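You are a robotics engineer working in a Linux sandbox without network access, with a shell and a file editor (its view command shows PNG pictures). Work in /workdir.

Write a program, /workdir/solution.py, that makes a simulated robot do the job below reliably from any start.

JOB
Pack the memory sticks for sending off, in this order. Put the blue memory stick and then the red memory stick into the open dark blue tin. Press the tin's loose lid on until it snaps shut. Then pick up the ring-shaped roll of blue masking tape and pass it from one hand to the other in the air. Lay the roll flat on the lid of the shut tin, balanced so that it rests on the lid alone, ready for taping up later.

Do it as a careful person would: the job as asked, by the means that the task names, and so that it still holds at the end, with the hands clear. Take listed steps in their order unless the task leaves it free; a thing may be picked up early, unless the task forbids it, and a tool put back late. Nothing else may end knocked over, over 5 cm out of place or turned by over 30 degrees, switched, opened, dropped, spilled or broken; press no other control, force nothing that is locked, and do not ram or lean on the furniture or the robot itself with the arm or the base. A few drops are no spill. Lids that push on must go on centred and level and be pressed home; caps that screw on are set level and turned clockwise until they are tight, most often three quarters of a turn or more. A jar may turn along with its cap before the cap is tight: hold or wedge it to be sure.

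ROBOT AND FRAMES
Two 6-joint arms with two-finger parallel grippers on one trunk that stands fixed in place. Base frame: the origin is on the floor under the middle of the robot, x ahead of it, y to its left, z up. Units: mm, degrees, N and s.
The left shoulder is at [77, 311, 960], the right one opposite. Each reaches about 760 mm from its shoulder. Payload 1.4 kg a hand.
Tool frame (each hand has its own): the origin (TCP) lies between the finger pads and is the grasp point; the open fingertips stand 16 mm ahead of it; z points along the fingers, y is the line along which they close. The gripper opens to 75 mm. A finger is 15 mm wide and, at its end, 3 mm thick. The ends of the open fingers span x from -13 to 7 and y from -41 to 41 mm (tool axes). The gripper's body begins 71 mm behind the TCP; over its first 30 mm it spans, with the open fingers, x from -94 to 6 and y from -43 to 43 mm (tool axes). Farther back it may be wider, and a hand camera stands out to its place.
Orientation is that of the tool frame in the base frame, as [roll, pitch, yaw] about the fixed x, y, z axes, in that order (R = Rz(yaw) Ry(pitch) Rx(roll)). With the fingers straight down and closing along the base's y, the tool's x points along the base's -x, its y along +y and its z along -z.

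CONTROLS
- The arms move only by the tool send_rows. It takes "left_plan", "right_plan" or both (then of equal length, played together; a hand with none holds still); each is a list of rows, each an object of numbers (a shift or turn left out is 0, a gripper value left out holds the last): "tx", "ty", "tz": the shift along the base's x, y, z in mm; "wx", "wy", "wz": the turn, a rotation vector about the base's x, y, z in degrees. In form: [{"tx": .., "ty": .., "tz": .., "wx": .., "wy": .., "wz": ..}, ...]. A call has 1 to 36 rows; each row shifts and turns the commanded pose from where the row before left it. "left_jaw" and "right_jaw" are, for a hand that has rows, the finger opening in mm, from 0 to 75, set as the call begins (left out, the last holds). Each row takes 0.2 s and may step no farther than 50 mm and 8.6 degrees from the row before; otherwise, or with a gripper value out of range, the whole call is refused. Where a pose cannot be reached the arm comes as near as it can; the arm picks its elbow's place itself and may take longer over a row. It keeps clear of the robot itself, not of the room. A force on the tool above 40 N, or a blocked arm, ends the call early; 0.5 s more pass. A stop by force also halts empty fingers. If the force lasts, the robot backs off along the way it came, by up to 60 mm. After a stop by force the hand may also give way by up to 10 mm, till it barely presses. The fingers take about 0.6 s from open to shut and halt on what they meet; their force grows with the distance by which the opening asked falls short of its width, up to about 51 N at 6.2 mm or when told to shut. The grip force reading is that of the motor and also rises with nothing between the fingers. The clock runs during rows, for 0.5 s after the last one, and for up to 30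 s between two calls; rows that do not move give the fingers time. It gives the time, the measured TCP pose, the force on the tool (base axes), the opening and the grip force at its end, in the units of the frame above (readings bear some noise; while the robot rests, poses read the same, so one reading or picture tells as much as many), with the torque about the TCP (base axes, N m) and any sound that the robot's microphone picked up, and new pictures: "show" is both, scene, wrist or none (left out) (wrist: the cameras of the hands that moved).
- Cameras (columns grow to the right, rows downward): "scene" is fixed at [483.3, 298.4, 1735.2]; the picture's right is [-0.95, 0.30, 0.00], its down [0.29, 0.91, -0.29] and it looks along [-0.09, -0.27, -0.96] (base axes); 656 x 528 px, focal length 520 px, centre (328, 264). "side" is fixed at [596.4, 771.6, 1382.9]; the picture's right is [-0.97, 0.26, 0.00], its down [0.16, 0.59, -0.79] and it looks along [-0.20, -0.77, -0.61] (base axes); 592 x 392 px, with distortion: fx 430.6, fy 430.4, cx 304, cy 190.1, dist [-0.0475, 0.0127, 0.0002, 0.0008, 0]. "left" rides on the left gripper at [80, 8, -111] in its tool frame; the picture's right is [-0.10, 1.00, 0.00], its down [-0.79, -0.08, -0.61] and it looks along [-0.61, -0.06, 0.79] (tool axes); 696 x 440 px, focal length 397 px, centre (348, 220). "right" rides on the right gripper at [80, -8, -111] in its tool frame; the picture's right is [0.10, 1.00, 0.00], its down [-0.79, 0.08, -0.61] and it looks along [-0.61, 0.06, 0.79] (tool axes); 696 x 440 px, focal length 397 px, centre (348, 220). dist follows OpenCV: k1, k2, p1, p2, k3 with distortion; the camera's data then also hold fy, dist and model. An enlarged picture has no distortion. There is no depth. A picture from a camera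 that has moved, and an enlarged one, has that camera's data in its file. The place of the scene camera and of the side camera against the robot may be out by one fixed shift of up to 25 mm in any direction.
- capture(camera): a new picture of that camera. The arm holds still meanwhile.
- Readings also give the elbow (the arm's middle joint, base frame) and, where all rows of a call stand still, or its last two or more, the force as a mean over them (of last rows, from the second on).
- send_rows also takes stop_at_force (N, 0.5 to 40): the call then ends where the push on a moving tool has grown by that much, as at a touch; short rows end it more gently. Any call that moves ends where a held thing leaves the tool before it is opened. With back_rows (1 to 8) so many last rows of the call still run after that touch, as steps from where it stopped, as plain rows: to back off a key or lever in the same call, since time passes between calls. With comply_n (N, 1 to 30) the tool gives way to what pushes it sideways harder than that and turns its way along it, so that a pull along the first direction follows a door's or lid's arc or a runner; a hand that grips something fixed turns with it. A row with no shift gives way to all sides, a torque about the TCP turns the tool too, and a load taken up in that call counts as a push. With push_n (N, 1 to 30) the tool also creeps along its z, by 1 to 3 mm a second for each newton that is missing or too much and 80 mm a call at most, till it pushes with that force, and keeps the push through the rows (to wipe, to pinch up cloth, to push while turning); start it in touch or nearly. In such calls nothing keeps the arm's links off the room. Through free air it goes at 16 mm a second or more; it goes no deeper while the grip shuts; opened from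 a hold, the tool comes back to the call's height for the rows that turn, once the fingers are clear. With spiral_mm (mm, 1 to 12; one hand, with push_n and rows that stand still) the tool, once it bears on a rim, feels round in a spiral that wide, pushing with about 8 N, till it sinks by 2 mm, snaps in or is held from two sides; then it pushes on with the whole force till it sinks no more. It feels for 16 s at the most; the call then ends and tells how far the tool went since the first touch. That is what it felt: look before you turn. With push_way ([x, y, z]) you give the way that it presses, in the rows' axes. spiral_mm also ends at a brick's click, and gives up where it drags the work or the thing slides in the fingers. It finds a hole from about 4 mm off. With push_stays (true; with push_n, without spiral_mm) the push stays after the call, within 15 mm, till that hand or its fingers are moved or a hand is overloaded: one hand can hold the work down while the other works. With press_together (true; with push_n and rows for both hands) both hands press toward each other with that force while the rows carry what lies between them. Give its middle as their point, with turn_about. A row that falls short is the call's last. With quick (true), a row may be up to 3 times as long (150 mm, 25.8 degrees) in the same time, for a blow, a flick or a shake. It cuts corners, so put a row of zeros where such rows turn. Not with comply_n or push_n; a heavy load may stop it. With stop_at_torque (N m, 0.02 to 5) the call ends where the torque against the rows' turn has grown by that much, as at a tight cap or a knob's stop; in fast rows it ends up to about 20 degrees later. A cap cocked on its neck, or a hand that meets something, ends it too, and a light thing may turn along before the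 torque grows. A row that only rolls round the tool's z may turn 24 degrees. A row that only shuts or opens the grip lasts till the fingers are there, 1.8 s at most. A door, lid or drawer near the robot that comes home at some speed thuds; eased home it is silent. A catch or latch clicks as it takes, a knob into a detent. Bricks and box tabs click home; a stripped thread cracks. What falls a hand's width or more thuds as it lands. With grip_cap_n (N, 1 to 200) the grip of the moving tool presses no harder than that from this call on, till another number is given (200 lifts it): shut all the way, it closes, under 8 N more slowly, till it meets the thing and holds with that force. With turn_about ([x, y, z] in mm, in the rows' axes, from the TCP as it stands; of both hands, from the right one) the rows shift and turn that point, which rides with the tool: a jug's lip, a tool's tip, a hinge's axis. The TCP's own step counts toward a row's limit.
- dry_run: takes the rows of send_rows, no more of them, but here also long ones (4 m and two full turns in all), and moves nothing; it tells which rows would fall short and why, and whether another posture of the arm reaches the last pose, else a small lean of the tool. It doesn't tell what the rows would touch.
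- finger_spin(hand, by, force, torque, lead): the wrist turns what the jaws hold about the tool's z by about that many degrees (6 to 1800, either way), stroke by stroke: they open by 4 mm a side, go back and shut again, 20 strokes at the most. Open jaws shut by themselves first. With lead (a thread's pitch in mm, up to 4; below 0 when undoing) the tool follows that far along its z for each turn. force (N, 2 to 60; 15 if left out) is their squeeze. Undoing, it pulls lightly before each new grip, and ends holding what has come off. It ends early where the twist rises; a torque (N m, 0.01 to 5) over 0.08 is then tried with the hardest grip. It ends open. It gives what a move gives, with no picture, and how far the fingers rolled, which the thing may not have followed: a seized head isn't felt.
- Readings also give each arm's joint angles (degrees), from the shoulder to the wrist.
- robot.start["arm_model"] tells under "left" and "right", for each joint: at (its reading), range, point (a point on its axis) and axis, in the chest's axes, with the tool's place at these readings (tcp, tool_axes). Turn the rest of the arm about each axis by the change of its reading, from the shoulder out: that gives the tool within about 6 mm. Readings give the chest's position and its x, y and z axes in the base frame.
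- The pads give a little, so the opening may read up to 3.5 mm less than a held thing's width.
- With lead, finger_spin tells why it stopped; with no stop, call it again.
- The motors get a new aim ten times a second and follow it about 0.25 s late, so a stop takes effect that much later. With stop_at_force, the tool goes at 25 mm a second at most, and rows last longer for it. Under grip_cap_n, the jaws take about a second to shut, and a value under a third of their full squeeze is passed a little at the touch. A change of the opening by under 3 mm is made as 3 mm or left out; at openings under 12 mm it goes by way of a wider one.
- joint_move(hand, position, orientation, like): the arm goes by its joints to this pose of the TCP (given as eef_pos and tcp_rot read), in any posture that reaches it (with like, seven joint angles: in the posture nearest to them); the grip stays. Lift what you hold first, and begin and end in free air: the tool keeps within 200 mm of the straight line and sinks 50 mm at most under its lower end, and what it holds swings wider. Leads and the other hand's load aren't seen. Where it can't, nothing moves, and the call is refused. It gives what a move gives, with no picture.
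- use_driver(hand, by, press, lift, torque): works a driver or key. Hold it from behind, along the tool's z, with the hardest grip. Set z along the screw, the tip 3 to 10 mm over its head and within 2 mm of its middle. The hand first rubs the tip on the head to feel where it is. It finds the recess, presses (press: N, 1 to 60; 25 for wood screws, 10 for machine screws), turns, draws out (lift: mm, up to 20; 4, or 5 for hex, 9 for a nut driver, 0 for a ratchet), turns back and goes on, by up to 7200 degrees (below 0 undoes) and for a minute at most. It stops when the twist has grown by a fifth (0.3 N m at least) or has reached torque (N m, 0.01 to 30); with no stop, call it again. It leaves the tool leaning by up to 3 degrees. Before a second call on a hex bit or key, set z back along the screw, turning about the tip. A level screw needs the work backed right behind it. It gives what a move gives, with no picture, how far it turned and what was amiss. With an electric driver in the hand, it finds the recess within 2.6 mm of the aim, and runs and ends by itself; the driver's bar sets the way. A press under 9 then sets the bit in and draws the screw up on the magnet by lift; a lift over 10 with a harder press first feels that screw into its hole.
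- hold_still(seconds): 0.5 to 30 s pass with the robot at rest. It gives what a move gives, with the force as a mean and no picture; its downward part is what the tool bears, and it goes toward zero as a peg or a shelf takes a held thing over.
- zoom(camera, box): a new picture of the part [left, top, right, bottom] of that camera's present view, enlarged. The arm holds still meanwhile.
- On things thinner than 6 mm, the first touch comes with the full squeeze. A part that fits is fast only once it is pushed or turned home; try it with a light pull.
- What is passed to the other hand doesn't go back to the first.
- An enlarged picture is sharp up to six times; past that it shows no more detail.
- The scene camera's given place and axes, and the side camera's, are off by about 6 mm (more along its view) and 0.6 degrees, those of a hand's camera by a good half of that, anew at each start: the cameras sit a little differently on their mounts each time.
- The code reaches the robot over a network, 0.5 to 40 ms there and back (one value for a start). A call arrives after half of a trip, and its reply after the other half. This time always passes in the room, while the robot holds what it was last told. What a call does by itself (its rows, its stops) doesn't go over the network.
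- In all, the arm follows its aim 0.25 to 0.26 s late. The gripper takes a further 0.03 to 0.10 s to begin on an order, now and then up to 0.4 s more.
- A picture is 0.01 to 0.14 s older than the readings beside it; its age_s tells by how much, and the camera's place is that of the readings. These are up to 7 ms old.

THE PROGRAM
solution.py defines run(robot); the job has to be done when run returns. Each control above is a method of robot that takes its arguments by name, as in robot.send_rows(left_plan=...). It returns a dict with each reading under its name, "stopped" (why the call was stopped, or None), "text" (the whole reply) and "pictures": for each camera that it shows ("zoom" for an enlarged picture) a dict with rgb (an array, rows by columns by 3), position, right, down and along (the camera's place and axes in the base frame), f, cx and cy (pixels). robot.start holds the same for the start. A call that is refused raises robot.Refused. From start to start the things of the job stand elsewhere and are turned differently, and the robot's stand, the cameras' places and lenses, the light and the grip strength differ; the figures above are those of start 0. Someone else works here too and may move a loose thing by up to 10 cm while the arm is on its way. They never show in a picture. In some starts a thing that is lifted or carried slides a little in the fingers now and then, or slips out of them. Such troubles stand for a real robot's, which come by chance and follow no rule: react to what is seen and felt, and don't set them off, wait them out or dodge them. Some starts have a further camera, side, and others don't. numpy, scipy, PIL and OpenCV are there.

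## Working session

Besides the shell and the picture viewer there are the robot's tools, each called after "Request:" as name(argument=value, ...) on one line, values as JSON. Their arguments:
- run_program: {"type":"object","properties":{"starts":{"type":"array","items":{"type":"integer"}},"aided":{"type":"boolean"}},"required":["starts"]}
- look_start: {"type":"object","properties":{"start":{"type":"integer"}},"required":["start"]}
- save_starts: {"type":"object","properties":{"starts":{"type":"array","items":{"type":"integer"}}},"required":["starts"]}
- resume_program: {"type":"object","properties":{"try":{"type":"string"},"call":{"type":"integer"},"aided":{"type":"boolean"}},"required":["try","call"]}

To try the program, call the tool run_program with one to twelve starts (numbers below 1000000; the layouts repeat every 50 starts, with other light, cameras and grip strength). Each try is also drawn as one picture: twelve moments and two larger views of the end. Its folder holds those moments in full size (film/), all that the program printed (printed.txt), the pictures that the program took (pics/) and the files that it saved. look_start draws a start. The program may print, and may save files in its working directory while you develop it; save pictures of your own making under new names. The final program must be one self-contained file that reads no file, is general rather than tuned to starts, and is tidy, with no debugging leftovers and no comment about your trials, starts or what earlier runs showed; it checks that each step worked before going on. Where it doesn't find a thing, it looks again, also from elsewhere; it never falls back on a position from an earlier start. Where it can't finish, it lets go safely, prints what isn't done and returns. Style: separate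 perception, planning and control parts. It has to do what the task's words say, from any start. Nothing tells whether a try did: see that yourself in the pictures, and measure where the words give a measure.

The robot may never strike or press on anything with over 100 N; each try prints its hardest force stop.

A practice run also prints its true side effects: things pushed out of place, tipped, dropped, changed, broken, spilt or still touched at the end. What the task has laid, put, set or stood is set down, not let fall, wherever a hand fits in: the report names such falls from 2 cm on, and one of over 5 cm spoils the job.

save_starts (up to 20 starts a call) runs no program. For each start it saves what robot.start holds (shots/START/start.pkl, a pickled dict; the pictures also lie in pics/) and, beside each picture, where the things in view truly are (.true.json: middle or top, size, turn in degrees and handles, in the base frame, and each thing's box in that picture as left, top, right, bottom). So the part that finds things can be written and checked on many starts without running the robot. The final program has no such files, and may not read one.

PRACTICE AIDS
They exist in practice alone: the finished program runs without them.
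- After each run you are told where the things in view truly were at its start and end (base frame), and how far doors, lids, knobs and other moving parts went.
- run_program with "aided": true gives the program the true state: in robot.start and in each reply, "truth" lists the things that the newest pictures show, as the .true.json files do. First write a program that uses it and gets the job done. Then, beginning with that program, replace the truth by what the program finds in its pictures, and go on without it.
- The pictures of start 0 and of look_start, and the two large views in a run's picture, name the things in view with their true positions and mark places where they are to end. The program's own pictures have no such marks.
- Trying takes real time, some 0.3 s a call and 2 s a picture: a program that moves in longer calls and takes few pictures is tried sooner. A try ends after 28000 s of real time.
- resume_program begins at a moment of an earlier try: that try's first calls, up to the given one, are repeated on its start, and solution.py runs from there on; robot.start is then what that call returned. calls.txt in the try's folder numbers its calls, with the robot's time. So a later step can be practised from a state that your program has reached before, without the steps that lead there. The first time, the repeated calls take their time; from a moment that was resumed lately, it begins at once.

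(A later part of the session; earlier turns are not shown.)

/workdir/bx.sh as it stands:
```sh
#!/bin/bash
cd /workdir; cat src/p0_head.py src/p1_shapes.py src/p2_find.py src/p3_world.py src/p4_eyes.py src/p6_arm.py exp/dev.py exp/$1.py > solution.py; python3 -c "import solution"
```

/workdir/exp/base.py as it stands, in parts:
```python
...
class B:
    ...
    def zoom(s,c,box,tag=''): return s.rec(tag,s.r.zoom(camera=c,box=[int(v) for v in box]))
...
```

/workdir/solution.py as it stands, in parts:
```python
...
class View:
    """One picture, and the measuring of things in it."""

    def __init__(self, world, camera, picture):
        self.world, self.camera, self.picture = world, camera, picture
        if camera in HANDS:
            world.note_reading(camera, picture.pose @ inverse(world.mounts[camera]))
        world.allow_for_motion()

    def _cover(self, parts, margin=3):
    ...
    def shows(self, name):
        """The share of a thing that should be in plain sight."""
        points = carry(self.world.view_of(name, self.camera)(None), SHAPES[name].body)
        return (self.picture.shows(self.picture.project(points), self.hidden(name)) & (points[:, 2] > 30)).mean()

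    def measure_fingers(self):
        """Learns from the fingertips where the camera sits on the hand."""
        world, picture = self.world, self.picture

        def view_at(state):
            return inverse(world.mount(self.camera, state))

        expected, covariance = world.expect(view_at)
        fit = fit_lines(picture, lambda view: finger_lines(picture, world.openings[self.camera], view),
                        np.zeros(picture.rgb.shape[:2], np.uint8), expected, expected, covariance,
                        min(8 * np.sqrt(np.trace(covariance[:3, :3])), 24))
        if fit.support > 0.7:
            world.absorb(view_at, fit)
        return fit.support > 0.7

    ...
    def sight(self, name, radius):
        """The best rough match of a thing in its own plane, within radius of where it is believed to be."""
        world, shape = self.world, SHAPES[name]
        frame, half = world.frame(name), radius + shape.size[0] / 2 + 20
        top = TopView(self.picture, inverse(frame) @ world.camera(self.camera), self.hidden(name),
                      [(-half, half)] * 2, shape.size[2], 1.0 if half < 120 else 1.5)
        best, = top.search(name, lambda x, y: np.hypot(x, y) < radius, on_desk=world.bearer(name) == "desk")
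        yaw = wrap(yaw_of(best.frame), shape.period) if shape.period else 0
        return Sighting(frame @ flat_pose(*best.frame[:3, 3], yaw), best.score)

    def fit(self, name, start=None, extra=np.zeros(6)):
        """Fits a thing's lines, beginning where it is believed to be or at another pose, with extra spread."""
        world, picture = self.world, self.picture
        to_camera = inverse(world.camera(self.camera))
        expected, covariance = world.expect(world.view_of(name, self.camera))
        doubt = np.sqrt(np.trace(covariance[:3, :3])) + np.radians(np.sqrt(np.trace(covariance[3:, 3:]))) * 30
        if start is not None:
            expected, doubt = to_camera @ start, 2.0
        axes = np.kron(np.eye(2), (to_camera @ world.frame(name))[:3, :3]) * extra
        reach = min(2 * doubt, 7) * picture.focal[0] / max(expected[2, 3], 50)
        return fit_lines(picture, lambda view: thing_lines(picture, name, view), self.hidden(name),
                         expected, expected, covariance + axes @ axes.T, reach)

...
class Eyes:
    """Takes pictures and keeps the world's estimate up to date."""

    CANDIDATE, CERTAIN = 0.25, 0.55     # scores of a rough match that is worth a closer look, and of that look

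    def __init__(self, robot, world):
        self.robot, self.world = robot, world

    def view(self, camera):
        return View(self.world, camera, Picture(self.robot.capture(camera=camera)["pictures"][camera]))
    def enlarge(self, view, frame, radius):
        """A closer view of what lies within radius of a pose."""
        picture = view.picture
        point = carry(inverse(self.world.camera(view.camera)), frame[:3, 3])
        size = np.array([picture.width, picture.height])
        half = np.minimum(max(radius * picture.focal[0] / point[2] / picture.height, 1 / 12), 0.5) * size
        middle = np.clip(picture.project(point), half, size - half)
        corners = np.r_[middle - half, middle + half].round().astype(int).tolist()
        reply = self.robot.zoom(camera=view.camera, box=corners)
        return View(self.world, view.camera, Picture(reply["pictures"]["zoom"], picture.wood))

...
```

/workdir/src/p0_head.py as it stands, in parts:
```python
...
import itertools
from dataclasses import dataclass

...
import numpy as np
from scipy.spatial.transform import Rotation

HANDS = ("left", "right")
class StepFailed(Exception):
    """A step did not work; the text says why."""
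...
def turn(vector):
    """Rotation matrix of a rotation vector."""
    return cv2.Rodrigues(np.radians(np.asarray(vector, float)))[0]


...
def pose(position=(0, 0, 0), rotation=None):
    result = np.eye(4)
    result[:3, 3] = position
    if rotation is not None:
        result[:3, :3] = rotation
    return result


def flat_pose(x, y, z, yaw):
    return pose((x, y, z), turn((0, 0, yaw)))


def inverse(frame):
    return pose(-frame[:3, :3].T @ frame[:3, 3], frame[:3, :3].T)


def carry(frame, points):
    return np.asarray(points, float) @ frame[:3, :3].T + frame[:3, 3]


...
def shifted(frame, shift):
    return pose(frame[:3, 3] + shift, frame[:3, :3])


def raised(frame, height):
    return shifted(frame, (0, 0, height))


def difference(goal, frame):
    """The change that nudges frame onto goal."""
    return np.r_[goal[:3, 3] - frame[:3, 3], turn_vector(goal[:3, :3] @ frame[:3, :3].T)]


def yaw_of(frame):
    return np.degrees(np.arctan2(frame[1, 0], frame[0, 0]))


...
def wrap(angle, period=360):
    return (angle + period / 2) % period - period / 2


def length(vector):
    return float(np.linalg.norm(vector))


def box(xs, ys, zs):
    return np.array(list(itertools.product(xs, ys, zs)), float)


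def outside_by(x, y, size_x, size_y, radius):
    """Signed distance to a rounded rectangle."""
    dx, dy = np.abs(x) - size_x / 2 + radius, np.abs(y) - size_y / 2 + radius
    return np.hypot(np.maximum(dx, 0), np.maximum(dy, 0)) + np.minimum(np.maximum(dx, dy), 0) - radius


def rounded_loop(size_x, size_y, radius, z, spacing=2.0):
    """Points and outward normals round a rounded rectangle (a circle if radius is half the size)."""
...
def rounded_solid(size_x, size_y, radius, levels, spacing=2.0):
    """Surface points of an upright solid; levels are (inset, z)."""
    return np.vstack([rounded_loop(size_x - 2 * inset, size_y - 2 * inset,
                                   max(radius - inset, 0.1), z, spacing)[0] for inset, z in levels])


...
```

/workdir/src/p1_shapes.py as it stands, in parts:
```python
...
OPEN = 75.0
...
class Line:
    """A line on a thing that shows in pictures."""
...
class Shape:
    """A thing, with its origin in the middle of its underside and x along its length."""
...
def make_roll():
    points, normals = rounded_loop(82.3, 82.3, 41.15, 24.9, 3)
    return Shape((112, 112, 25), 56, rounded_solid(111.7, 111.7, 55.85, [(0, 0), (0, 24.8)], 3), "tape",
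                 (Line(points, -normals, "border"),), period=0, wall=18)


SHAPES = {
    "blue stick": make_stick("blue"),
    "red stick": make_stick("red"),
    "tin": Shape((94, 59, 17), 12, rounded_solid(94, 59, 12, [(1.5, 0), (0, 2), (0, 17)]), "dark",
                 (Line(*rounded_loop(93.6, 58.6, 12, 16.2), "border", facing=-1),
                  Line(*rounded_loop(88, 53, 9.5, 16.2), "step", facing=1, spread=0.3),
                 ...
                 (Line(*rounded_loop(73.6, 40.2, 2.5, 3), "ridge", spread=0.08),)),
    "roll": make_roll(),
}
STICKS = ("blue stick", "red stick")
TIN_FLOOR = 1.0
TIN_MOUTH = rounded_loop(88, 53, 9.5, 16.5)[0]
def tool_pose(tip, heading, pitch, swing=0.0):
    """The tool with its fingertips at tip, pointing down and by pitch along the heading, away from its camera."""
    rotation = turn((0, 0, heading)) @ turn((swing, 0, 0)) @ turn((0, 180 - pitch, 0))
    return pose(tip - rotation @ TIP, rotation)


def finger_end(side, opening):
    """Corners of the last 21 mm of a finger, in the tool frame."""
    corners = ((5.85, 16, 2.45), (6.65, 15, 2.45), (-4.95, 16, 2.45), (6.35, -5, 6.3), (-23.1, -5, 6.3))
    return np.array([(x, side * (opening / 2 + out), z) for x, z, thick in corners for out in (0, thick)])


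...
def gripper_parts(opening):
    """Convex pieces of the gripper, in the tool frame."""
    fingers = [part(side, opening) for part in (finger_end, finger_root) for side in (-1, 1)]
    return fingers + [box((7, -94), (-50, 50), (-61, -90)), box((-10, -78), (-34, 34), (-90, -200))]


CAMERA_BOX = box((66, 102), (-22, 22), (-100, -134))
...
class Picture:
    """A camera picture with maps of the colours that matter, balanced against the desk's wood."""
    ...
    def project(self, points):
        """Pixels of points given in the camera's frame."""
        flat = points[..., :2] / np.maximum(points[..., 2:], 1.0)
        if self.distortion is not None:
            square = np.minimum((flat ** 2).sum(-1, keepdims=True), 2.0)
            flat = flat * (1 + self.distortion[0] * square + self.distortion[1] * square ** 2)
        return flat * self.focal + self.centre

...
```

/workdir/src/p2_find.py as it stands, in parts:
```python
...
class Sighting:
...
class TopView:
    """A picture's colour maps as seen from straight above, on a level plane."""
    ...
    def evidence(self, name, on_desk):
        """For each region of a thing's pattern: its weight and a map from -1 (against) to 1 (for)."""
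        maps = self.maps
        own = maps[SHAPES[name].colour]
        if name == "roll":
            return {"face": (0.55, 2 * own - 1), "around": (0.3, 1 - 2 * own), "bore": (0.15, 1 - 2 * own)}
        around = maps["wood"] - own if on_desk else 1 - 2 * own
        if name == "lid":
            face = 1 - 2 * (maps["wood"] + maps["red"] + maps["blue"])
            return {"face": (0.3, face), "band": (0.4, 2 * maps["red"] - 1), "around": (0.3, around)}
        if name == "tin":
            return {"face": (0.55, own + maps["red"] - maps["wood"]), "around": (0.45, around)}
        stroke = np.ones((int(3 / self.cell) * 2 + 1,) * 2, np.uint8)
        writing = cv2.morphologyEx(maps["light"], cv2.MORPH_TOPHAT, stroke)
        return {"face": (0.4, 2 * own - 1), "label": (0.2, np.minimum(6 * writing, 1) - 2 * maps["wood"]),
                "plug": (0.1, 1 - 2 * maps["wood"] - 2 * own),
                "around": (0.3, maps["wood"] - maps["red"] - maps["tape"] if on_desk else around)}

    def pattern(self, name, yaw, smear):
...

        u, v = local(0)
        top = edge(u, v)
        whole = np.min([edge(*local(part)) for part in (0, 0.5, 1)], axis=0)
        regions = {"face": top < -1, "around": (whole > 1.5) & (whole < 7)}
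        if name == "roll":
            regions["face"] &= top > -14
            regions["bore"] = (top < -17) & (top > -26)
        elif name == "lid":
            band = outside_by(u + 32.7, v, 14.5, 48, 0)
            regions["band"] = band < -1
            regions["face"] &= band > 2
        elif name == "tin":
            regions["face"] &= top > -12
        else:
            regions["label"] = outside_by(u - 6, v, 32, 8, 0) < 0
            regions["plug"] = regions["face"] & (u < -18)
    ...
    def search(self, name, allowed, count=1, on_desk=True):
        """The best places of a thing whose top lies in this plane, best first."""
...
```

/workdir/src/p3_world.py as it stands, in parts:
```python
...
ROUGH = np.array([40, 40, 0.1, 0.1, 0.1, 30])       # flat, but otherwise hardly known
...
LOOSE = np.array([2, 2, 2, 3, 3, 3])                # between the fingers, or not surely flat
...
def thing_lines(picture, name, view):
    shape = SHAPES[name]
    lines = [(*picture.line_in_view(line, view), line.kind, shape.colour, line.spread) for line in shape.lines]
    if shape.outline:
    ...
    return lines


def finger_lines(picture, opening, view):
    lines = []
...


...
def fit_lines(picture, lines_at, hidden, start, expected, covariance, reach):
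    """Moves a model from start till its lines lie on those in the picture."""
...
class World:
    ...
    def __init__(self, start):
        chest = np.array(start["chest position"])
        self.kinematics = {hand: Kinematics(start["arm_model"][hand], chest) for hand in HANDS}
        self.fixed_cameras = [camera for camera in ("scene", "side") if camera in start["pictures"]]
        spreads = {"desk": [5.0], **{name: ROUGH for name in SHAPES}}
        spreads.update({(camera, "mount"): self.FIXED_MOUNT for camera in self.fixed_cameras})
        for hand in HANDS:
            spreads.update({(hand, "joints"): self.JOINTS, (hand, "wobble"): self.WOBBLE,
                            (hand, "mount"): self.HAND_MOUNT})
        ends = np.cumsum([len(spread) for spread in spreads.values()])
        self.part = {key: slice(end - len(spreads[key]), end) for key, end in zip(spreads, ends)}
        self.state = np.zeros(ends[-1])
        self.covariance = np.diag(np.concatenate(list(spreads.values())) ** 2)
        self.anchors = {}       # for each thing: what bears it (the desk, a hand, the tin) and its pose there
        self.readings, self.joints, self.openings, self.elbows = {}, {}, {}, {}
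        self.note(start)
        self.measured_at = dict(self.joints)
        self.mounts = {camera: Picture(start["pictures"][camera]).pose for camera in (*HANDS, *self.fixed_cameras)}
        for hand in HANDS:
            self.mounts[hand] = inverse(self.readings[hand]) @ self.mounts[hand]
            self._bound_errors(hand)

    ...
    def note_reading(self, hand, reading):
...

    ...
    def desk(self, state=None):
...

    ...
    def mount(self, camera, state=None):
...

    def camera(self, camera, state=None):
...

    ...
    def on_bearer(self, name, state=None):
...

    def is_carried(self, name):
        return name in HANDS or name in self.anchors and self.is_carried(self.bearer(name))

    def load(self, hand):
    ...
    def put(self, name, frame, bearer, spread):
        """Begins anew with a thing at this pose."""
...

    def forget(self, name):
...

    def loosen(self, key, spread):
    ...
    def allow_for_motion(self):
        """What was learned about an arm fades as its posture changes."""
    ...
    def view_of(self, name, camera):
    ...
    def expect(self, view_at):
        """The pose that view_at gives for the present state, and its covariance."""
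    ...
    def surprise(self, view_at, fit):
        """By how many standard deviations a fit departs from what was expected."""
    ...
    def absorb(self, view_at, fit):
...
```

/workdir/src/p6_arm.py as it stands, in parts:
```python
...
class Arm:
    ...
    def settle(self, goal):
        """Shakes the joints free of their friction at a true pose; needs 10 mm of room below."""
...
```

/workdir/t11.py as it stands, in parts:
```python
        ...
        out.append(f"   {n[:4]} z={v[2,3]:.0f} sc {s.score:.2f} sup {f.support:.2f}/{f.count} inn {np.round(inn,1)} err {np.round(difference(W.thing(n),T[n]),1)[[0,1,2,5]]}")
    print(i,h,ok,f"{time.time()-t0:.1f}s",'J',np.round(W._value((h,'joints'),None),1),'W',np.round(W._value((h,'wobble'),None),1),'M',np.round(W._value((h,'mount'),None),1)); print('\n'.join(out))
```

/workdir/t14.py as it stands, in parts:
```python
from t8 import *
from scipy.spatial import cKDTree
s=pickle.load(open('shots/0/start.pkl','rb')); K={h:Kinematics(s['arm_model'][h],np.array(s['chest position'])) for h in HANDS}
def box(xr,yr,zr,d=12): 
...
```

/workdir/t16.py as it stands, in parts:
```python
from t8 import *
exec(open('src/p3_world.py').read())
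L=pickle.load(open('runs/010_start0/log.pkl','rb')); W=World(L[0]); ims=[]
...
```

```bash
cd /workdir && python3 - <<'E'
def sub(f,a,b,n=1):
    s=open(f).read(); assert s.count(a)>=1,(f,a); s=s.replace(a,b) if n==0 else s.replace(a,b,n); open(f,'w').write(s)
# head
sub('src/p0_head.py','from scipy.spatial.transform import Rotation','from scipy.spatial import cKDTree\nfrom scipy.spatial.transform import Rotation')
# shapes
sub('src/p1_shapes.py','''    "roll": make_roll(),
}
STICKS = ("blue stick", "red stick")
''','''    "shut tin": Shape((96, 61, 20), 13, rounded_solid(96, 61, 13, [(2.5, 0), (0, 17), (0, 19), (1, 20)]), "dark",
                      (Line(*rounded_loop(73.6, 40.2, 2.5, 20), "ridge", spread=0.08),
                       Line(*rounded_loop(95.6, 60.6, 13, 19.2), "border", facing=-1)), outline=False),
    "roll": make_roll(),
}
STICKS = ("blue stick", "red stick")
''')
sub('src/p2_find.py','''        if name == "lid":
            face''','''        if name in ("lid", "shut tin"):
            face''')
sub('src/p2_find.py','''        elif name == "lid":''','''        elif name in ("lid", "shut tin"):''')
# world
sub('src/p3_world.py','''    def is_carried(self, name):
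        return name in HANDS or name in self.anchors and self.is_carried(self.bearer(name))
''','''    def moves_with(self, name, other):
        return name == other or name in self.anchors and self.moves_with(self.bearer(name), other)
''')
E
cat > src/p4_eyes.py <<'E'


# ======================================================================================
# Perception: looking
# ======================================================================================

WORK_AREA = ((220, 780), (-500, 520))       # x and y range in which things are sought


class View:
    """One picture, and the measuring of things in it."""

    def __init__(self, world, camera, picture):
        self.world, self.camera, self.picture = world, camera, picture
        if camera in HANDS:
            world.note_reading(camera, picture.pose @ inverse(world.mounts[camera]))
        world.allow_for_motion()

    def cover(self, parts, margin=3):
        to_camera = inverse(self.world.camera(self.camera))
        return self.picture.cover([carry(to_camera, part) for part in parts], margin)

    def robot_parts(self):
        world, parts = self.world, []
        joint = box(*[(-45, 45)] * 3)
        for hand in HANDS:
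            tool = world.tool(hand)
            parts += [carry(tool, part) for part in gripper_parts(world.openings[hand])]
            if hand != self.camera:
                wrist = carry(tool, world.kinematics[hand].wrist)
                parts += [carry(tool, CAMERA_BOX), np.vstack([joint + wrist, joint + wrist + (0, 0, 70),
                                                              joint + world.elbows[hand]])]
        return parts

    def hidden(self, name):
        """Mask of where the robot or another thing would hide this thing."""
        world = self.world
        eye, to_thing = world.camera(self.camera)[:3, 3], inverse(world.frame(name))

        def distance(thing):
            return length(carry(world.frame(thing), (0, 0, SHAPES[thing].size[2])) - eye)

        def hides(other):
            if world.moves_with(name, other) or other in STICKS and world.bearer(other) == "tin":
                return False
            return world.bearer(other) in (*HANDS, name) or distance(other) < distance(name)

        parts = [part for part in self.robot_parts() if carry(to_thing, part)[:, 2].max() > SHAPES[name].size[2]]
        mask = self.cover(parts + [carry(world.frame(other), SHAPES[other].body)
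                                   for other in world.anchors if hides(other)])
        if name in STICKS and world.bearer(name) == "tin":
            mask |= cv2.dilate(1 - self.cover([carry(world.frame("tin"), TIN_MOUTH)], 0), np.ones((5, 5), np.uint8))
        return mask

    def shows(self, name):
        """The share of a thing that should be in plain sight."""
        points = carry(self.world.view_of(name, self.camera)(None), SHAPES[name].body)
        return (self.picture.shows(self.picture.project(points), self.hidden(name)) & (points[:, 2] > 30)).mean()

    def measure_fingers(self):
        """Learns from the fingertips where the camera sits on the hand."""
        world, picture = self.world, self.picture

        def view_at(state):
            return inverse(world.mount(self.camera, state))

        expected, covariance = world.expect(view_at)
        fit = fit_lines(picture, lambda view: finger_lines(picture, world.openings[self.camera], view),
                        np.zeros(picture.rgb.shape[:2], np.uint8), expected, expected, covariance,
                        min(8 * np.sqrt(np.trace(covariance[:3, :3])), 24))
        if fit.support > 0.7:
            world.absorb(view_at, fit)
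        return fit.support > 0.7

    def unclaimed(self, name, frame):
        """A function that tells which places, given in a frame, aren't known to be another thing's."""
        world = self.world
        others = [(inverse(frame) @ world.frame(other))[:2, 3] for other in world.anchors
                  if world.bearer(other) == "desk" and not world.moves_with(name, other) and name not in STICKS]
        return lambda x, y: np.all([np.hypot(x - a, y - b) > 25 for a, b in others] + [np.isfinite(x)], axis=0)

    def candidates(self, name, count):
        """The best rough matches of a thing all over the desk."""
        top = TopView(self.picture, self.world.camera(self.camera), self.cover(self.robot_parts()),
                      WORK_AREA, self.world.desk() + SHAPES[name].size[2], 2.0)
        return top.search(name, self.unclaimed(name, np.eye(4)), count)

    def sight(self, name, radius):
        """The best rough match of a thing in its own plane, within radius of where it is believed to be."""
        world, shape = self.world, SHAPES[name]
        frame, half = world.frame(name), radius + shape.size[0] / 2 + 20
        top = TopView(self.picture, inverse(frame) @ world.camera(self.camera), self.hidden(name),
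                      [(-half, half)] * 2, shape.size[2], 1.0 if half < 120 else 1.5)
        unclaimed = self.unclaimed(name, frame)
        best, = top.search(name, lambda x, y: (np.hypot(x, y) < radius) & unclaimed(x, y),
                           on_desk=world.bearer(name) == "desk")
        yaw = wrap(yaw_of(best.frame), shape.period) if shape.period else 0
        return Sighting(frame @ flat_pose(*best.frame[:3, 3], yaw), best.score)

    def fit(self, name, start=None, extra=np.zeros(6)):
        """Fits a thing's lines, beginning where it is believed to be or at another pose, with extra spread."""
        world, picture = self.world, self.picture
        to_camera = inverse(world.camera(self.camera))
        expected, covariance = world.expect(world.view_of(name, self.camera))
        doubt = np.sqrt(np.trace(covariance[:3, :3])) + np.radians(np.sqrt(np.trace(covariance[3:, 3:]))) * 30
        if start is not None:
            expected, doubt = to_camera @ start, 2.0
        axes = np.kron(np.eye(2), (to_camera @ world.frame(name))[:3, :3]) * extra
        reach = min(2 * doubt, 7) * picture.focal[0] / max(expected[2, 3], 50)
        return fit_lines(picture, lambda view: thing_lines(picture, name, view), self.hidden(name),
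                         expected, expected, covariance + axes @ axes.T, reach)

    def measure(self, name, radius=0):
        """Measures a thing where it is believed to be or, failing that, within radius; tells if it was there."""
        world, view_at = self.world, self.world.view_of(name, self.camera)
        fit = self.fit(name)
        if radius and fit.support < 0.85:
            sighting = self.sight(name, radius)
            if sighting.score > 0.25:
                other = self.fit(name, sighting.frame, ROUGH)
                fit = other if other.support * other.count > 1.1 * fit.support * fit.count else fit
        if fit.support < 0.6 or fit.count < 20:
            return False
        for spread in (LOOSE, 3 * LOOSE) if world.bearer(name) in HANDS else (ROUGH, 3 * LOOSE):
            if world.surprise(view_at, fit) > 6:
                world.loosen(name, spread)
        world.absorb(view_at, fit)
        return True


class Eyes:
    """Takes pictures and keeps the world's estimate up to date."""

    LIKELY, CERTAIN = 0.98, 1.3     # quality of a match: its lines' support plus half its colours' score

    def __init__(self, robot, world):
        self.robot, self.world = robot, world

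    def view(self, camera):
        return View(self.world, camera, Picture(self.robot.capture(camera=camera)["pictures"][camera]))

    def enlarge(self, view, frame, radius):
        """A closer view of what lies within radius of a pose."""
        picture = view.picture
        point = carry(inverse(self.world.camera(view.camera)), frame[:3, 3])
        size = np.array([picture.width, picture.height])
        half = np.clip(radius * picture.focal[0] / point[2] / picture.height, 1 / 12, 0.5) * size
        middle = np.clip(picture.project(point), half, size - half)
        corners = np.r_[middle - half, middle + half].round().astype(int).tolist()
        reply = self.robot.zoom(camera=view.camera, box=corners)
        return View(self.world, view.camera, Picture(reply["pictures"]["zoom"], picture.wood))

    def find(self, name, view, guesses=()):
        """Seeks a thing all over the desk, and near guesses (pose, bearer); tells if it was found."""
        world, matches = self.world, []
        places = [(sighting.frame, "desk", 12) for sighting in view.candidates(name, 4) if sighting.score > 0.25]
        for frame, bearer, radius in places + [(*guess, 35) for guess in guesses]:
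            world.put(name, frame, bearer, ROUGH)
            close = self.enlarge(view, frame, SHAPES[name].size[0] / 2 + radius + 18)
            sighting = close.sight(name, radius)
            fit = close.fit(name, sighting.frame)
            matches.append((fit.support + sighting.score / 2, sighting.frame, bearer, fit))
            if matches[-1][0] > self.CERTAIN:
                break
        quality, frame, bearer, fit = max(matches, key=lambda match: match[0], default=[0] * 4)
        if quality < self.LIKELY:
            world.forget(name)
            return False
        world.put(name, frame, bearer, ROUGH)
        world.absorb(world.view_of(name, view.camera), fit)
        return True

    def free_desk(self, view):
        """A function that tells which points lie over desk that has none but the known things on it."""
        world, maps = self.world, view.picture.maps
        known = view.cover([carry(world.frame(name), SHAPES[name].body) for name in world.anchors], 4)
        taken = ((maps["wood"] < 0.5) | (maps["light"] < -0.9)) & (known == 0)

        def is_free(points):
            points = np.c_[points[:, :2], np.full(len(points), world.desk())]
            return view.picture.shows(view.picture.project(carry(inverse(world.camera(view.camera)), points)), taken)

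        return is_free
E
cat > src/p5_plan.py <<'E'


# ======================================================================================
# Planning: grips and goals
# ======================================================================================

CARRY_HEIGHT = 45.0         # of the lowest part of a hand or its load over the desk, on the way
TURN_OVER = pose((0, 0, SHAPES["roll"].size[2]), turn((180, 0, 0)))     # the roll's frame, seen from its other face


@dataclass
class Grip:
    tool: np.ndarray        # in the thing's frame
    width: float            # of what lies between the fingers
    opening: float          # before they shut
    force: float
    cost: float
    style: tuple = ()       # grips of one style differ only by a turn of the roll


@dataclass
class Transfer:
    """A hand takes a thing and brings it to goal, a pose in the bearer's frame; then another hand may go on."""
    name: str
    hand: str
    grip: Grip
    bearer: str
    goal: np.ndarray
    merit: float = 0.0
    then: "Transfer" = None


def touching(point, heading, pitch):
    """The tool with the lowest edge of its fingertips at point's height."""
    tool = tool_pose(point + turn((0, 0, heading)) @ (5 * np.sin(np.radians(pitch)), 0, 0), heading, pitch)
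    return raised(tool, point[2] - carry(tool, finger_end(1, 0))[:, 2].min())


def make_grips():
    def grip(point, heading, pitch, width, opening, cost=0.0, force=20.0, style=()):
        return Grip(touching(point, heading, pitch), width, opening, force, cost + abs(pitch - 15) / 10, style)

    product, pitches = itertools.product, (-10, 0, 10, 17, 24, 30, 36)
    stick = [grip((0, 0, 0), heading, pitch, 56, 72) for heading, pitch in product((90, -90), pitches)]
    stick += [grip((6, 0, 0), heading, pitch, 18, 40, 5) for heading, pitch in product((0, 180), pitches)]
    lid = [grip((x, 0, 0), heading, pitch, 61, opening, abs(x) / 8 + (OPEN - opening) / 2)
           for x, heading, pitch, opening in product((0, -20, 20), (0, 180), pitches, (OPEN, 68))]
    tin = [grip((x, 0, 7), heading, pitch, 60, OPEN, abs(x) / 8)
           for x, heading, pitch in product((0, -20, 20), (0, 180), pitches)]
    roll = [grip(turn((0, 0, angle)) @ (47, 0, 8), angle - 90 * side, pitch, 18, 44, force=35, style=(side, pitch))
            for angle, side, pitch in product(range(0, 360, 15), (1, -1), (10, 20, 30))]
    return {"blue stick": stick, "red stick": stick, "lid": lid, "tin": tin, "shut tin": tin, "roll": roll}


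GRIPS = make_grips()
BEARERS = {"blue stick": "tin", "red stick": "tin", "lid": "tin", "roll": "shut tin"}      # in the job's order
GOALS = {   # where each thing belongs, in its bearer's frame; the sticks lie side by side
    **{name: [flat_pose(0, y, TIN_FLOOR, yaw) for y in (-12, 12) for yaw in (0, 180)] for name in STICKS},
    "lid": [flat_pose(0, 0, 18, yaw) for yaw in (0, 180)],
    "roll": [flat_pose(0, 0, 20, yaw) for yaw in range(0, 360, 15)],
}


def release_opening(name, grip):
    """Inside the tin there is little room to open the fingers."""
    return grip.width + 7 if name in STICKS else grip.opening


@functools.lru_cache(None)
def gripper_points(opening):
    """Points all over the gripper and its camera, in the tool frame."""
    blocks = [share * part[:, None] + (1 - share) * part for part in (*gripper_parts(opening), CAMERA_BOX)
              for share in (0.12, 0.25, 0.38, 0.5)]
    return np.unique(np.vstack([block.reshape(-1, 3) for block in blocks]).round(), axis=0)


def clearance(points, layout):
    """The least distance from points to the things of a layout; below 0 if they reach into one."""
    least = 99.0
    points = points[points[:, 2] < points[:, 2].min() + 70]
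    for name, frame in layout.items():
        shape = SHAPES[name]
        x, y, z = carry(inverse(frame), points).T
        aside, above = outside_by(x, y, *shape.size[:2], shape.radius), z - shape.size[2]
        if shape.wall:
            aside = np.maximum(aside, -aside - shape.wall)
        apart = np.where(np.minimum(aside, above) > 0, np.hypot(aside, above), np.maximum(aside, above))
        least = min(least, apart.min())
    return least


def without(layout, *names):
    return {name: frame for name, frame in layout.items() if name not in names}


# ======================================================================================
# Planning: what to move where
# ======================================================================================

class Planner:
    """Chooses hands, grips and places. A layout gives the poses of the things that are not in a hand."""

    TIGHT, EASY, AMPLE = 2.0, 7.0, 12.0         # slack of the joints

    def __init__(self, world):
        self.world = world
        self.is_free = lambda points: np.ones(len(points), bool)
        self.taker = None                       # the hand that the roll has been passed to

    def layout(self):
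        world = self.world
        return {name: world.frame(name) for name in world.anchors
                if not any(world.moves_with(name, hand) for hand in HANDS)}

    def ease(self, hand, tool):
        """The slack that an arm has at a pose and on the way down to it."""
        slack = self.world.slack(hand, tool)
        return slack if slack < 0 else min(slack, self.world.slack(hand, raised(tool, 30)))

    def holds(self, name, layout, hands=HANDS):
        """The ways to take a thing, as transfers without a goal, best first."""
        found, others = [], without(layout, name)
        for hand, grip in itertools.product(hands, GRIPS[name]):
            tool = layout[name] @ grip.tool
            ease = self.ease(hand, tool)
            if ease >= self.TIGHT:
                points = carry(tool, gripper_points(grip.opening))
                room = clearance(points, others)
                if room > 1.5:
                    clutter = 1 - self.is_free(points[points[:, 2] < points[:, 2].min() + 25]).mean()
                    merit = min(ease, 16) / 2 + min(room, 8) - grip.cost - 10 * clutter
                    found.append(Transfer(name, hand, grip, None, None, merit))
        return sorted(found, key=lambda hold: -hold.merit)

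    def complete(self, holds, layout, bearer, goals, margin):
        """The best transfer that begins with one of these holds and ends at one of the goals, or None."""
        base, best = layout[bearer] if bearer in layout else self.world.frame(bearer), None
        for hold, goal in itertools.product(holds, goals):
            if best and hold.merit + 13 <= best.merit:
                break
            tool = base @ goal @ hold.grip.tool
            ease = self.ease(hold.hand, tool)
            if ease >= margin:
                others = without(layout, *[name for name in layout if self.world.moves_with(name, hold.name)])
                inside = STICKS if hold.name not in STICKS and bearer != "desk" else ()
                room = min(clearance(carry(tool, gripper_points(release_opening(hold.name, hold.grip))), others),
                           clearance(carry(base @ goal, SHAPES[hold.name].body), without(others, bearer, *inside)))
                merit = hold.merit + min(ease, 16) / 2 + min(room, 5)
                if room > 1 and (best is None or merit > best.merit):
                    best = replace(hold, bearer=bearer, goal=goal, merit=merit)
        return best

    def meetings(self, giver):
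        """Poses for passing the roll: nearly upright and low between the arms, a face to each hand."""
        side = 1 if giver == "left" else -1
        middle = np.mean([arm.base for arm in self.world.kinematics.values()], axis=0)
        for ahead, facing in itertools.product((370, 430), (70, 90, 110)):
            ring = pose(middle + (ahead, 0, 0), turn((0, 0, side * facing)) @ turn((0, 80, 0)))
            ring = shifted(ring, -12.5 * ring[:3, 2])
            yield raised(ring, self.world.desk() + 65 - carry(ring, SHAPES["roll"].body)[:, 2].min())

    def passing(self, layout, margin):
        """The best way for one hand to take up the roll and for the other to lay it down, or None."""
        world, options = self.world, []

        def in_reach(hand, ring, by_style):
            for grip in GRIPS["roll"]:
                tool = ring @ grip.tool
                slack = world.slack(hand, tool) if by_style.get(grip.style) else 0
                if slack > self.EASY and carry(tool, gripper_points(grip.opening))[:, 2].min() > world.desk() + 40:
                    yield by_style[grip.style].merit + min(slack, 20), tool, grip

        for giver, taker in (HANDS, HANDS[::-1]):
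            takes = {hold.grip.style: hold for hold in reversed(self.holds("roll", layout, [giver]))}
            lays = {grip.style: self.complete([Transfer("roll", taker, grip, None, None, -grip.cost)], layout,
                                              BEARERS["roll"], GOALS["roll"], margin)
                    for grip in GRIPS["roll"][:6] if takes}
            for ring in self.meetings(giver) if any(lays.values()) else ():
                for give, get in itertools.product(in_reach(giver, ring, takes),
                                                   in_reach(taker, ring @ TURN_OVER, lays)):
                    options.append((give[0] + get[0], give[1], takes[give[2].style], get[1], lays[get[2].style]))
        for merit, giving, take, getting, lay in sorted(options, key=lambda option: -option[0]):
            if length(giving[:3, 3] - getting[:3, 3]) > 60:
                points = gripper_points(take.grip.opening)
                if cKDTree(carry(giving, points)).query(carry(getting, points))[0].min() > 30:
                    ring = giving @ inverse(take.grip.tool)
                    grip = replace(lay.grip, tool=inverse(ring @ TURN_OVER) @ getting)
                    lay = replace(lay, grip=grip, goal=lay.goal @ lay.grip.tool @ inverse(grip.tool))
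                    return replace(take, bearer="desk", goal=inverse(world.frame("desk")) @ ring, then=lay)
        return None

    def in_turn(self, names, layout, margin):
        """The first of the transfers that bring these things where they belong, or None if any fails."""
        layout, plans = dict(layout), []
        for name in names:
            if name == "roll" and "tin" in layout:
                layout = {**without(layout, "tin", "lid", *STICKS), "shut tin": layout["tin"]}
            if name == "roll" and not self.taker:
                plans.append(self.passing(layout, margin))
            else:
                holds = self.holds(name, layout, [self.taker] if name == "roll" else HANDS)
                plans.append(self.complete(holds, layout, BEARERS[name], GOALS[name], margin))
            if plans[-1] is None:
                return None
            layout[name] = layout[BEARERS[name]] @ plans[-1].goal
        return plans[0]

    def spots(self, name, near):
        """Free places for a thing in the desk's frame, those first that differ least from a pose."""
        world, shape = self.world, SHAPES[name]
        others = {other: frame for other, frame in self.layout().items() if not world.moves_with(other, name)}
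        outline = rounded_solid(shape.size[0] + 30, shape.size[1] + 30, shape.radius + 15,
                                [(inset, 0) for inset in (0, 10, 20)], 6)
        shifts, turns = range(-200, 201, 20), range(-80, 81, 20) if shape.period else range(-180, 180, 45)
        for x, y, yaw in sorted(itertools.product(shifts, shifts, turns),
                                key=lambda move: np.hypot(*move[:2]) / 50 + abs(move[2]) / 35):
            spot = flat_pose(near[0, 3] + x, near[1, 3] + y, 0, yaw_of(near) + yaw)
            points = carry(world.frame("desk") @ spot, outline)
            if self.is_free(points).mean() > 0.98 and clearance(points, others) > 3:
                yield spot

    def make_room(self, moved, names):
        """A transfer of one thing across the desk after which all of these things can be dealt with, or None."""
        world, layout = self.world, self.layout()
        holds = self.holds(moved, layout, [self.taker] if moved == "roll" and self.taker else HANDS)[:20]
        for spot in itertools.islice(self.spots(moved, layout[moved]), 600 if holds else 0):
            move = world.frame("desk") @ spot @ inverse(layout[moved])
            after = {name: move @ frame if world.moves_with(name, moved) else frame for name, frame in layout.items()}
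            plan = self.complete(holds, layout, "desk", [spot], self.EASY)
            if plan and self.in_turn(names, after, self.AMPLE):
                return plan
        return None

    def next_transfer(self, names):
        """What to move next so as to get these things where they belong."""
        layout, first = self.layout(), names[:1]
        names = first + [name for name in names[1:] if name in layout and self.holds(name, without(layout, "tin"))]
        plan = (self.in_turn(names, layout, self.EASY) or self.make_room(BEARERS[names[0]], names)
                or self.in_turn(first, layout, self.TIGHT) or self.make_room(BEARERS[names[0]], first)
                or self.make_room(names[0], first))
        if plan is None:
            raise StepFailed(f"no way was found to move the {names[0]}")
        return plan

    def as_held(self, plan):
        """A transfer with its grip as it has turned out."""
        return replace(plan, grip=replace(plan.grip, tool=inverse(self.world.on_bearer(plan.name))))

    def set_aside(self, plan, near):
        """A transfer of a held thing to a free place on the desk."""
        for spot in self.spots(plan.name, near):
            aside = self.complete([self.as_held(plan)], self.layout(), "desk", [spot], self.EASY)
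            if aside:
                return aside
        raise StepFailed(f"no place was found for the {plan.name}")

    # Poses on the way

    def parked(self, hand):
        base = self.world.kinematics[hand].base
        offset = np.array([180, 160 * np.sign(base[1]), self.world.desk() + 195])
        return tool_pose(base + offset, np.degrees(np.arctan2(offset[1], offset[0])), 0)

    def sweep(self, hand):
        """Poses from which a hand's camera overlooks its half of the desk."""
        base = self.world.kinematics[hand].base
        return [tool_pose(np.array([base[0] + 270, base[1] * share, self.world.desk() + 180]), 0, -10)
                for share in (0.95, 0.3)]

    def facing(self, hand, point, short_by=0.0, depth=0.0):
        """The steepest easy pose of the fingertips at a point, or short of it; they may press on by depth."""
        way = point - self.world.kinematics[hand].base
        heading = np.degrees(np.arctan2(way[1], way[0]))
        tools = [touching(point - turn((0, 0, heading))[:, 0] * short_by, heading, pitch) for pitch in range(0, 41, 5)]
        return max(tools, key=lambda tool: min(self.ease(hand, tool), self.world.slack(hand, raised(tool, -depth)),
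                                               self.AMPLE))

    def viewpoint(self, hand, name):
        """A pose from which an empty hand has a good look at a thing."""
        top = carry(self.world.frame(name), (0, 0, SHAPES[name].size[2]))
        return self.facing(hand, top + (0, 0, CARRY_HEIGHT + 10), short_by=35)

    def nearest_hand(self, name):
        return min(HANDS, key=lambda hand: length((self.world.frame(name)[:3, 3] - self.world.kinematics[hand].base)[:2]))

    def bulk(self, hand, opening):
        """Points of a hand and its load, in the tool frame."""
        load = self.world.load(hand)
        parts = [carry(self.world.on_bearer(load), SHAPES[load].body)] if load else []
        return np.vstack([gripper_points(round(opening)), *parts])

    def over(self, hand, tool):
        """The tool raised to where the hand and its load pass over everything."""
        points = carry(tool, self.bulk(hand, OPEN))
        floor = self.world.desk() + CARRY_HEIGHT
        return raised(tool, max(floor - points[:, 2].min(), self.hover_height(hand, tool, OPEN) + 5))

    def hover_height(self, hand, tool, opening):
        """How far over a pose the hand and its load have room to settle."""
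        points, layout = carry(tool, self.bulk(hand, opening)), self.layout()
        return next((height for height in range(14, 60, 3) if clearance(points + (0, 0, height), layout) > 12), 60)

    def beside(self, hand, name, tool):
        """A pose near the tool's goal from which the camera looks past the load at what will bear it."""
        tool = self.over(hand, tool)
        across = tool[:3, 1] * (1, 1, 0)
        back = np.cross((0, 0, 1), across)
        offset = self.world.on_bearer(name)[1, 3]
        if name in STICKS:
            return shifted(tool, 35 * back + (0, 0, 10))
        sides = [np.sign(offset)] if abs(offset) > 20 else [1, -1]
        return max((shifted(tool, (offset + 85 * side) * across + way * back) for side in sides for way in (20, 60)),
                   key=lambda view: min(self.world.slack(hand, view), self.AMPLE))
E
sed -i 's/^from dataclasses import dataclass$/from dataclasses import dataclass, replace/' src/p0_head.py
cat > t18.py <<'E'
from t17 import *
def gd(t): return f"{t.hand[0]}:{t.name}->{t.bearer} p{pitch(t.grip)}"
for i in map(int,sys.argv[1:]) if sys.argv[1:] else range(30):
    s,W,T=load(i); P=Planner(W); out=[]; t0=time.time(); todo=list(BEARERS)
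    V=View(W,'scene',Picture(s['pictures']['scene'])); 
    d=[]
    for n in ('roll','tin'):
        f=V.fit(n,V.sight(n,45).frame); W.put(n,T[n],'desk',[.1]*6); W.absorb(W.view_of(n,'scene'),f)
    P.is_free=Eyes(None,W).free_desk(V)
    for k in range(8):
        if not todo: break
        try: t=P.next_transfer(todo)
        except StepFailed as e: out.append(str(e)); break
        if t.then:
            R=W.frame('desk')@t.goal; a=R@t.grip.tool; b=R@TURN_OVER@t.then.grip.tool
            out.append(f"pass {t.hand[0]} {t.grip.style} {t.then.grip.style} at {R[0,3]:.0f} az{np.degrees(np.arctan2(R[1,2],R[0,2])):.0f} sl {W.slack(t.hand,a):.0f} {W.slack(t.then.hand,b):.0f} lay {P.ease(t.then.hand,W.frame('shut tin')@t.then.goal@t.then.grip.tool):.0f}"); break
        G=W.frame(t.bearer)@t.goal
        if t.bearer=='desk': out.append(gd(t)+f" {difference(G,W.frame(t.name))[[0,1,5]].round()}")
        else: todo.remove(t.name); out.append(t.hand[0]+str(pitch(t.grip)))
        W.put(t.name,G,t.bearer,[.1]*6)
        if t.name=='lid' and t.bearer=='tin':
            F=W.frame('tin'); W.forget('tin'); W.put('shut tin',F,'desk',ROUGH)
    print(i,' | '.join(out),f'{time.time()-t0:.1f}s')
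E
python3 t18.py
```

```text
0 l17 | r30 | r17 | pass l (1, 10) (-1, 30) at 494 az110 sl 25 19 lay 24 1.1s
1 r:tin->desk p36 [-40.  20.  -0.] | l36 | r17 | r24 | pass l (1, 10) (-1, 30) at 494 az110 sl 25 19 lay 30 1.7s
2 l30 | r17 | r17 | pass l (1, 10) (-1, 30) at 494 az110 sl 25 19 lay 19 1.1s
3 l30 | r17 | r17 | pass l (1, 10) (-1, 30) at 494 az110 sl 25 19 lay 23 1.1s
4 l17 | r30 | r17 | pass l (1, 10) (-1, 30) at 494 az110 sl 25 19 lay 19 1.0s
5 r:tin->desk p17 [-40.  20.   0.] | l30 | r30 | r17 | pass l (1, 10) (-1, 30) at 494 az110 sl 25 19 lay 25 1.5s
6 r30 | r17 | r17 | pass l (1, 10) (-1, 30) at 494 az110 sl 25 19 lay 47 1.1s
7 l17 | r30 | r17 | pass l (1, 10) (-1, 30) at 494 az110 sl 25 19 lay 46 1.1s
8 l17 | r30 | r17 | pass l (1, 10) (-1, 30) at 494 az110 sl 25 19 lay 23 1.1s
9 l30 | r17 | r17 | pass l (1, 10) (-1, 30) at 494 az110 sl 25 19 lay 28 1.0s
10 r36 | r17 | r17 | pass l (1, 10) (-1, 30) at 494 az110 sl 25 19 lay 40 1.0s
11 l17 | r17 | r17 | pass l (1, 10) (-1, 30) at 494 az110 sl 25 19 lay 23 1.1s
12 l17 | r30 | r36 | pass l (1, 10) (-1, 30) at 494 az110 sl 25 19 lay 30 1.2s
13 r30 | r17 | r17 | pass l (1, 10) (-1, 30) at 494 az110 sl 25 19 lay 18 1.1s
14 l17 | r17 | r17 | pass l (1, 10) (-1, 30) at 494 az110 sl 25 19 lay 23 1.2s
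15 l17 | r30 | r17 | pass l (1, 10) (-1, 30) at 494 az110 sl 25 19 lay 26 1.1s
16 r30 | r17 | r17 | pass l (1, 10) (-1, 30) at 494 az110 sl 25 19 lay 38 1.1s
17 r:tin->desk p36 [-80.  80.  -0.] | l17 | r36 | r30 | pass l (1, 10) (-1, 30) at 494 az110 sl 25 19 lay 20 1.7s
18 l:tin->desk p24 [-60. -20.   0.] | l17 | r24 | r36 | pass l (1, 10) (-1, 30) at 494 az110 sl 25 19 lay 20 1.8s
19 l17 | r17 | r17 | pass l (1, 10) (-1, 30) at 494 az110 sl 25 19 lay 34 1.0s
20 l17 | r30 | r10 | pass l (1, 10) (-1, 30) at 494 az110 sl 25 19 lay 28 1.1s
21 l17 | r30 | r17 | pass l (1, 10) (-1, 30) at 494 az110 sl 25 19 lay 33 1.1s
22 l17 | r17 | r17 | pass l (1, 10) (-1, 30) at 494 az110 sl 25 19 lay 16 1.1s
23 l17 | r17 | r17 | pass l (1, 10) (-1, 30) at 494 az110 sl 25 19 lay 24 1.1s
24 r36 | r17 | r17 | pass l (1, 10) (-1, 30) at 494 az110 sl 25 19 lay 16 1.1s
25 l:tin->desk p36 [  0.   0. -20.] | r36 | r17 | r36 | pass l (1, 10) (-1, 30) at 494 az110 sl 25 19 lay 17 1.9s
26 l17 | r30 | r17 | pass l (1, 10) (-1, 30) at 494 az110 sl 25 19 lay 38 1.6s
27 l:tin->desk p17 [  0.   0. -20.] | l17 | r30 | r36 | pass l (1, 10) (-1, 30) at 494 az110 sl 25 19 lay 17 1.9s
28 r30 | r17 | r17 | pass l (1, 10) (-1, 30) at 494 az110 sl 25 19 lay 24 1.1s
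29 l17 | r17 | r10 | pass l (1, 10) (-1, 30) at 494 az110 sl 25 19 lay 18 1.5s
```

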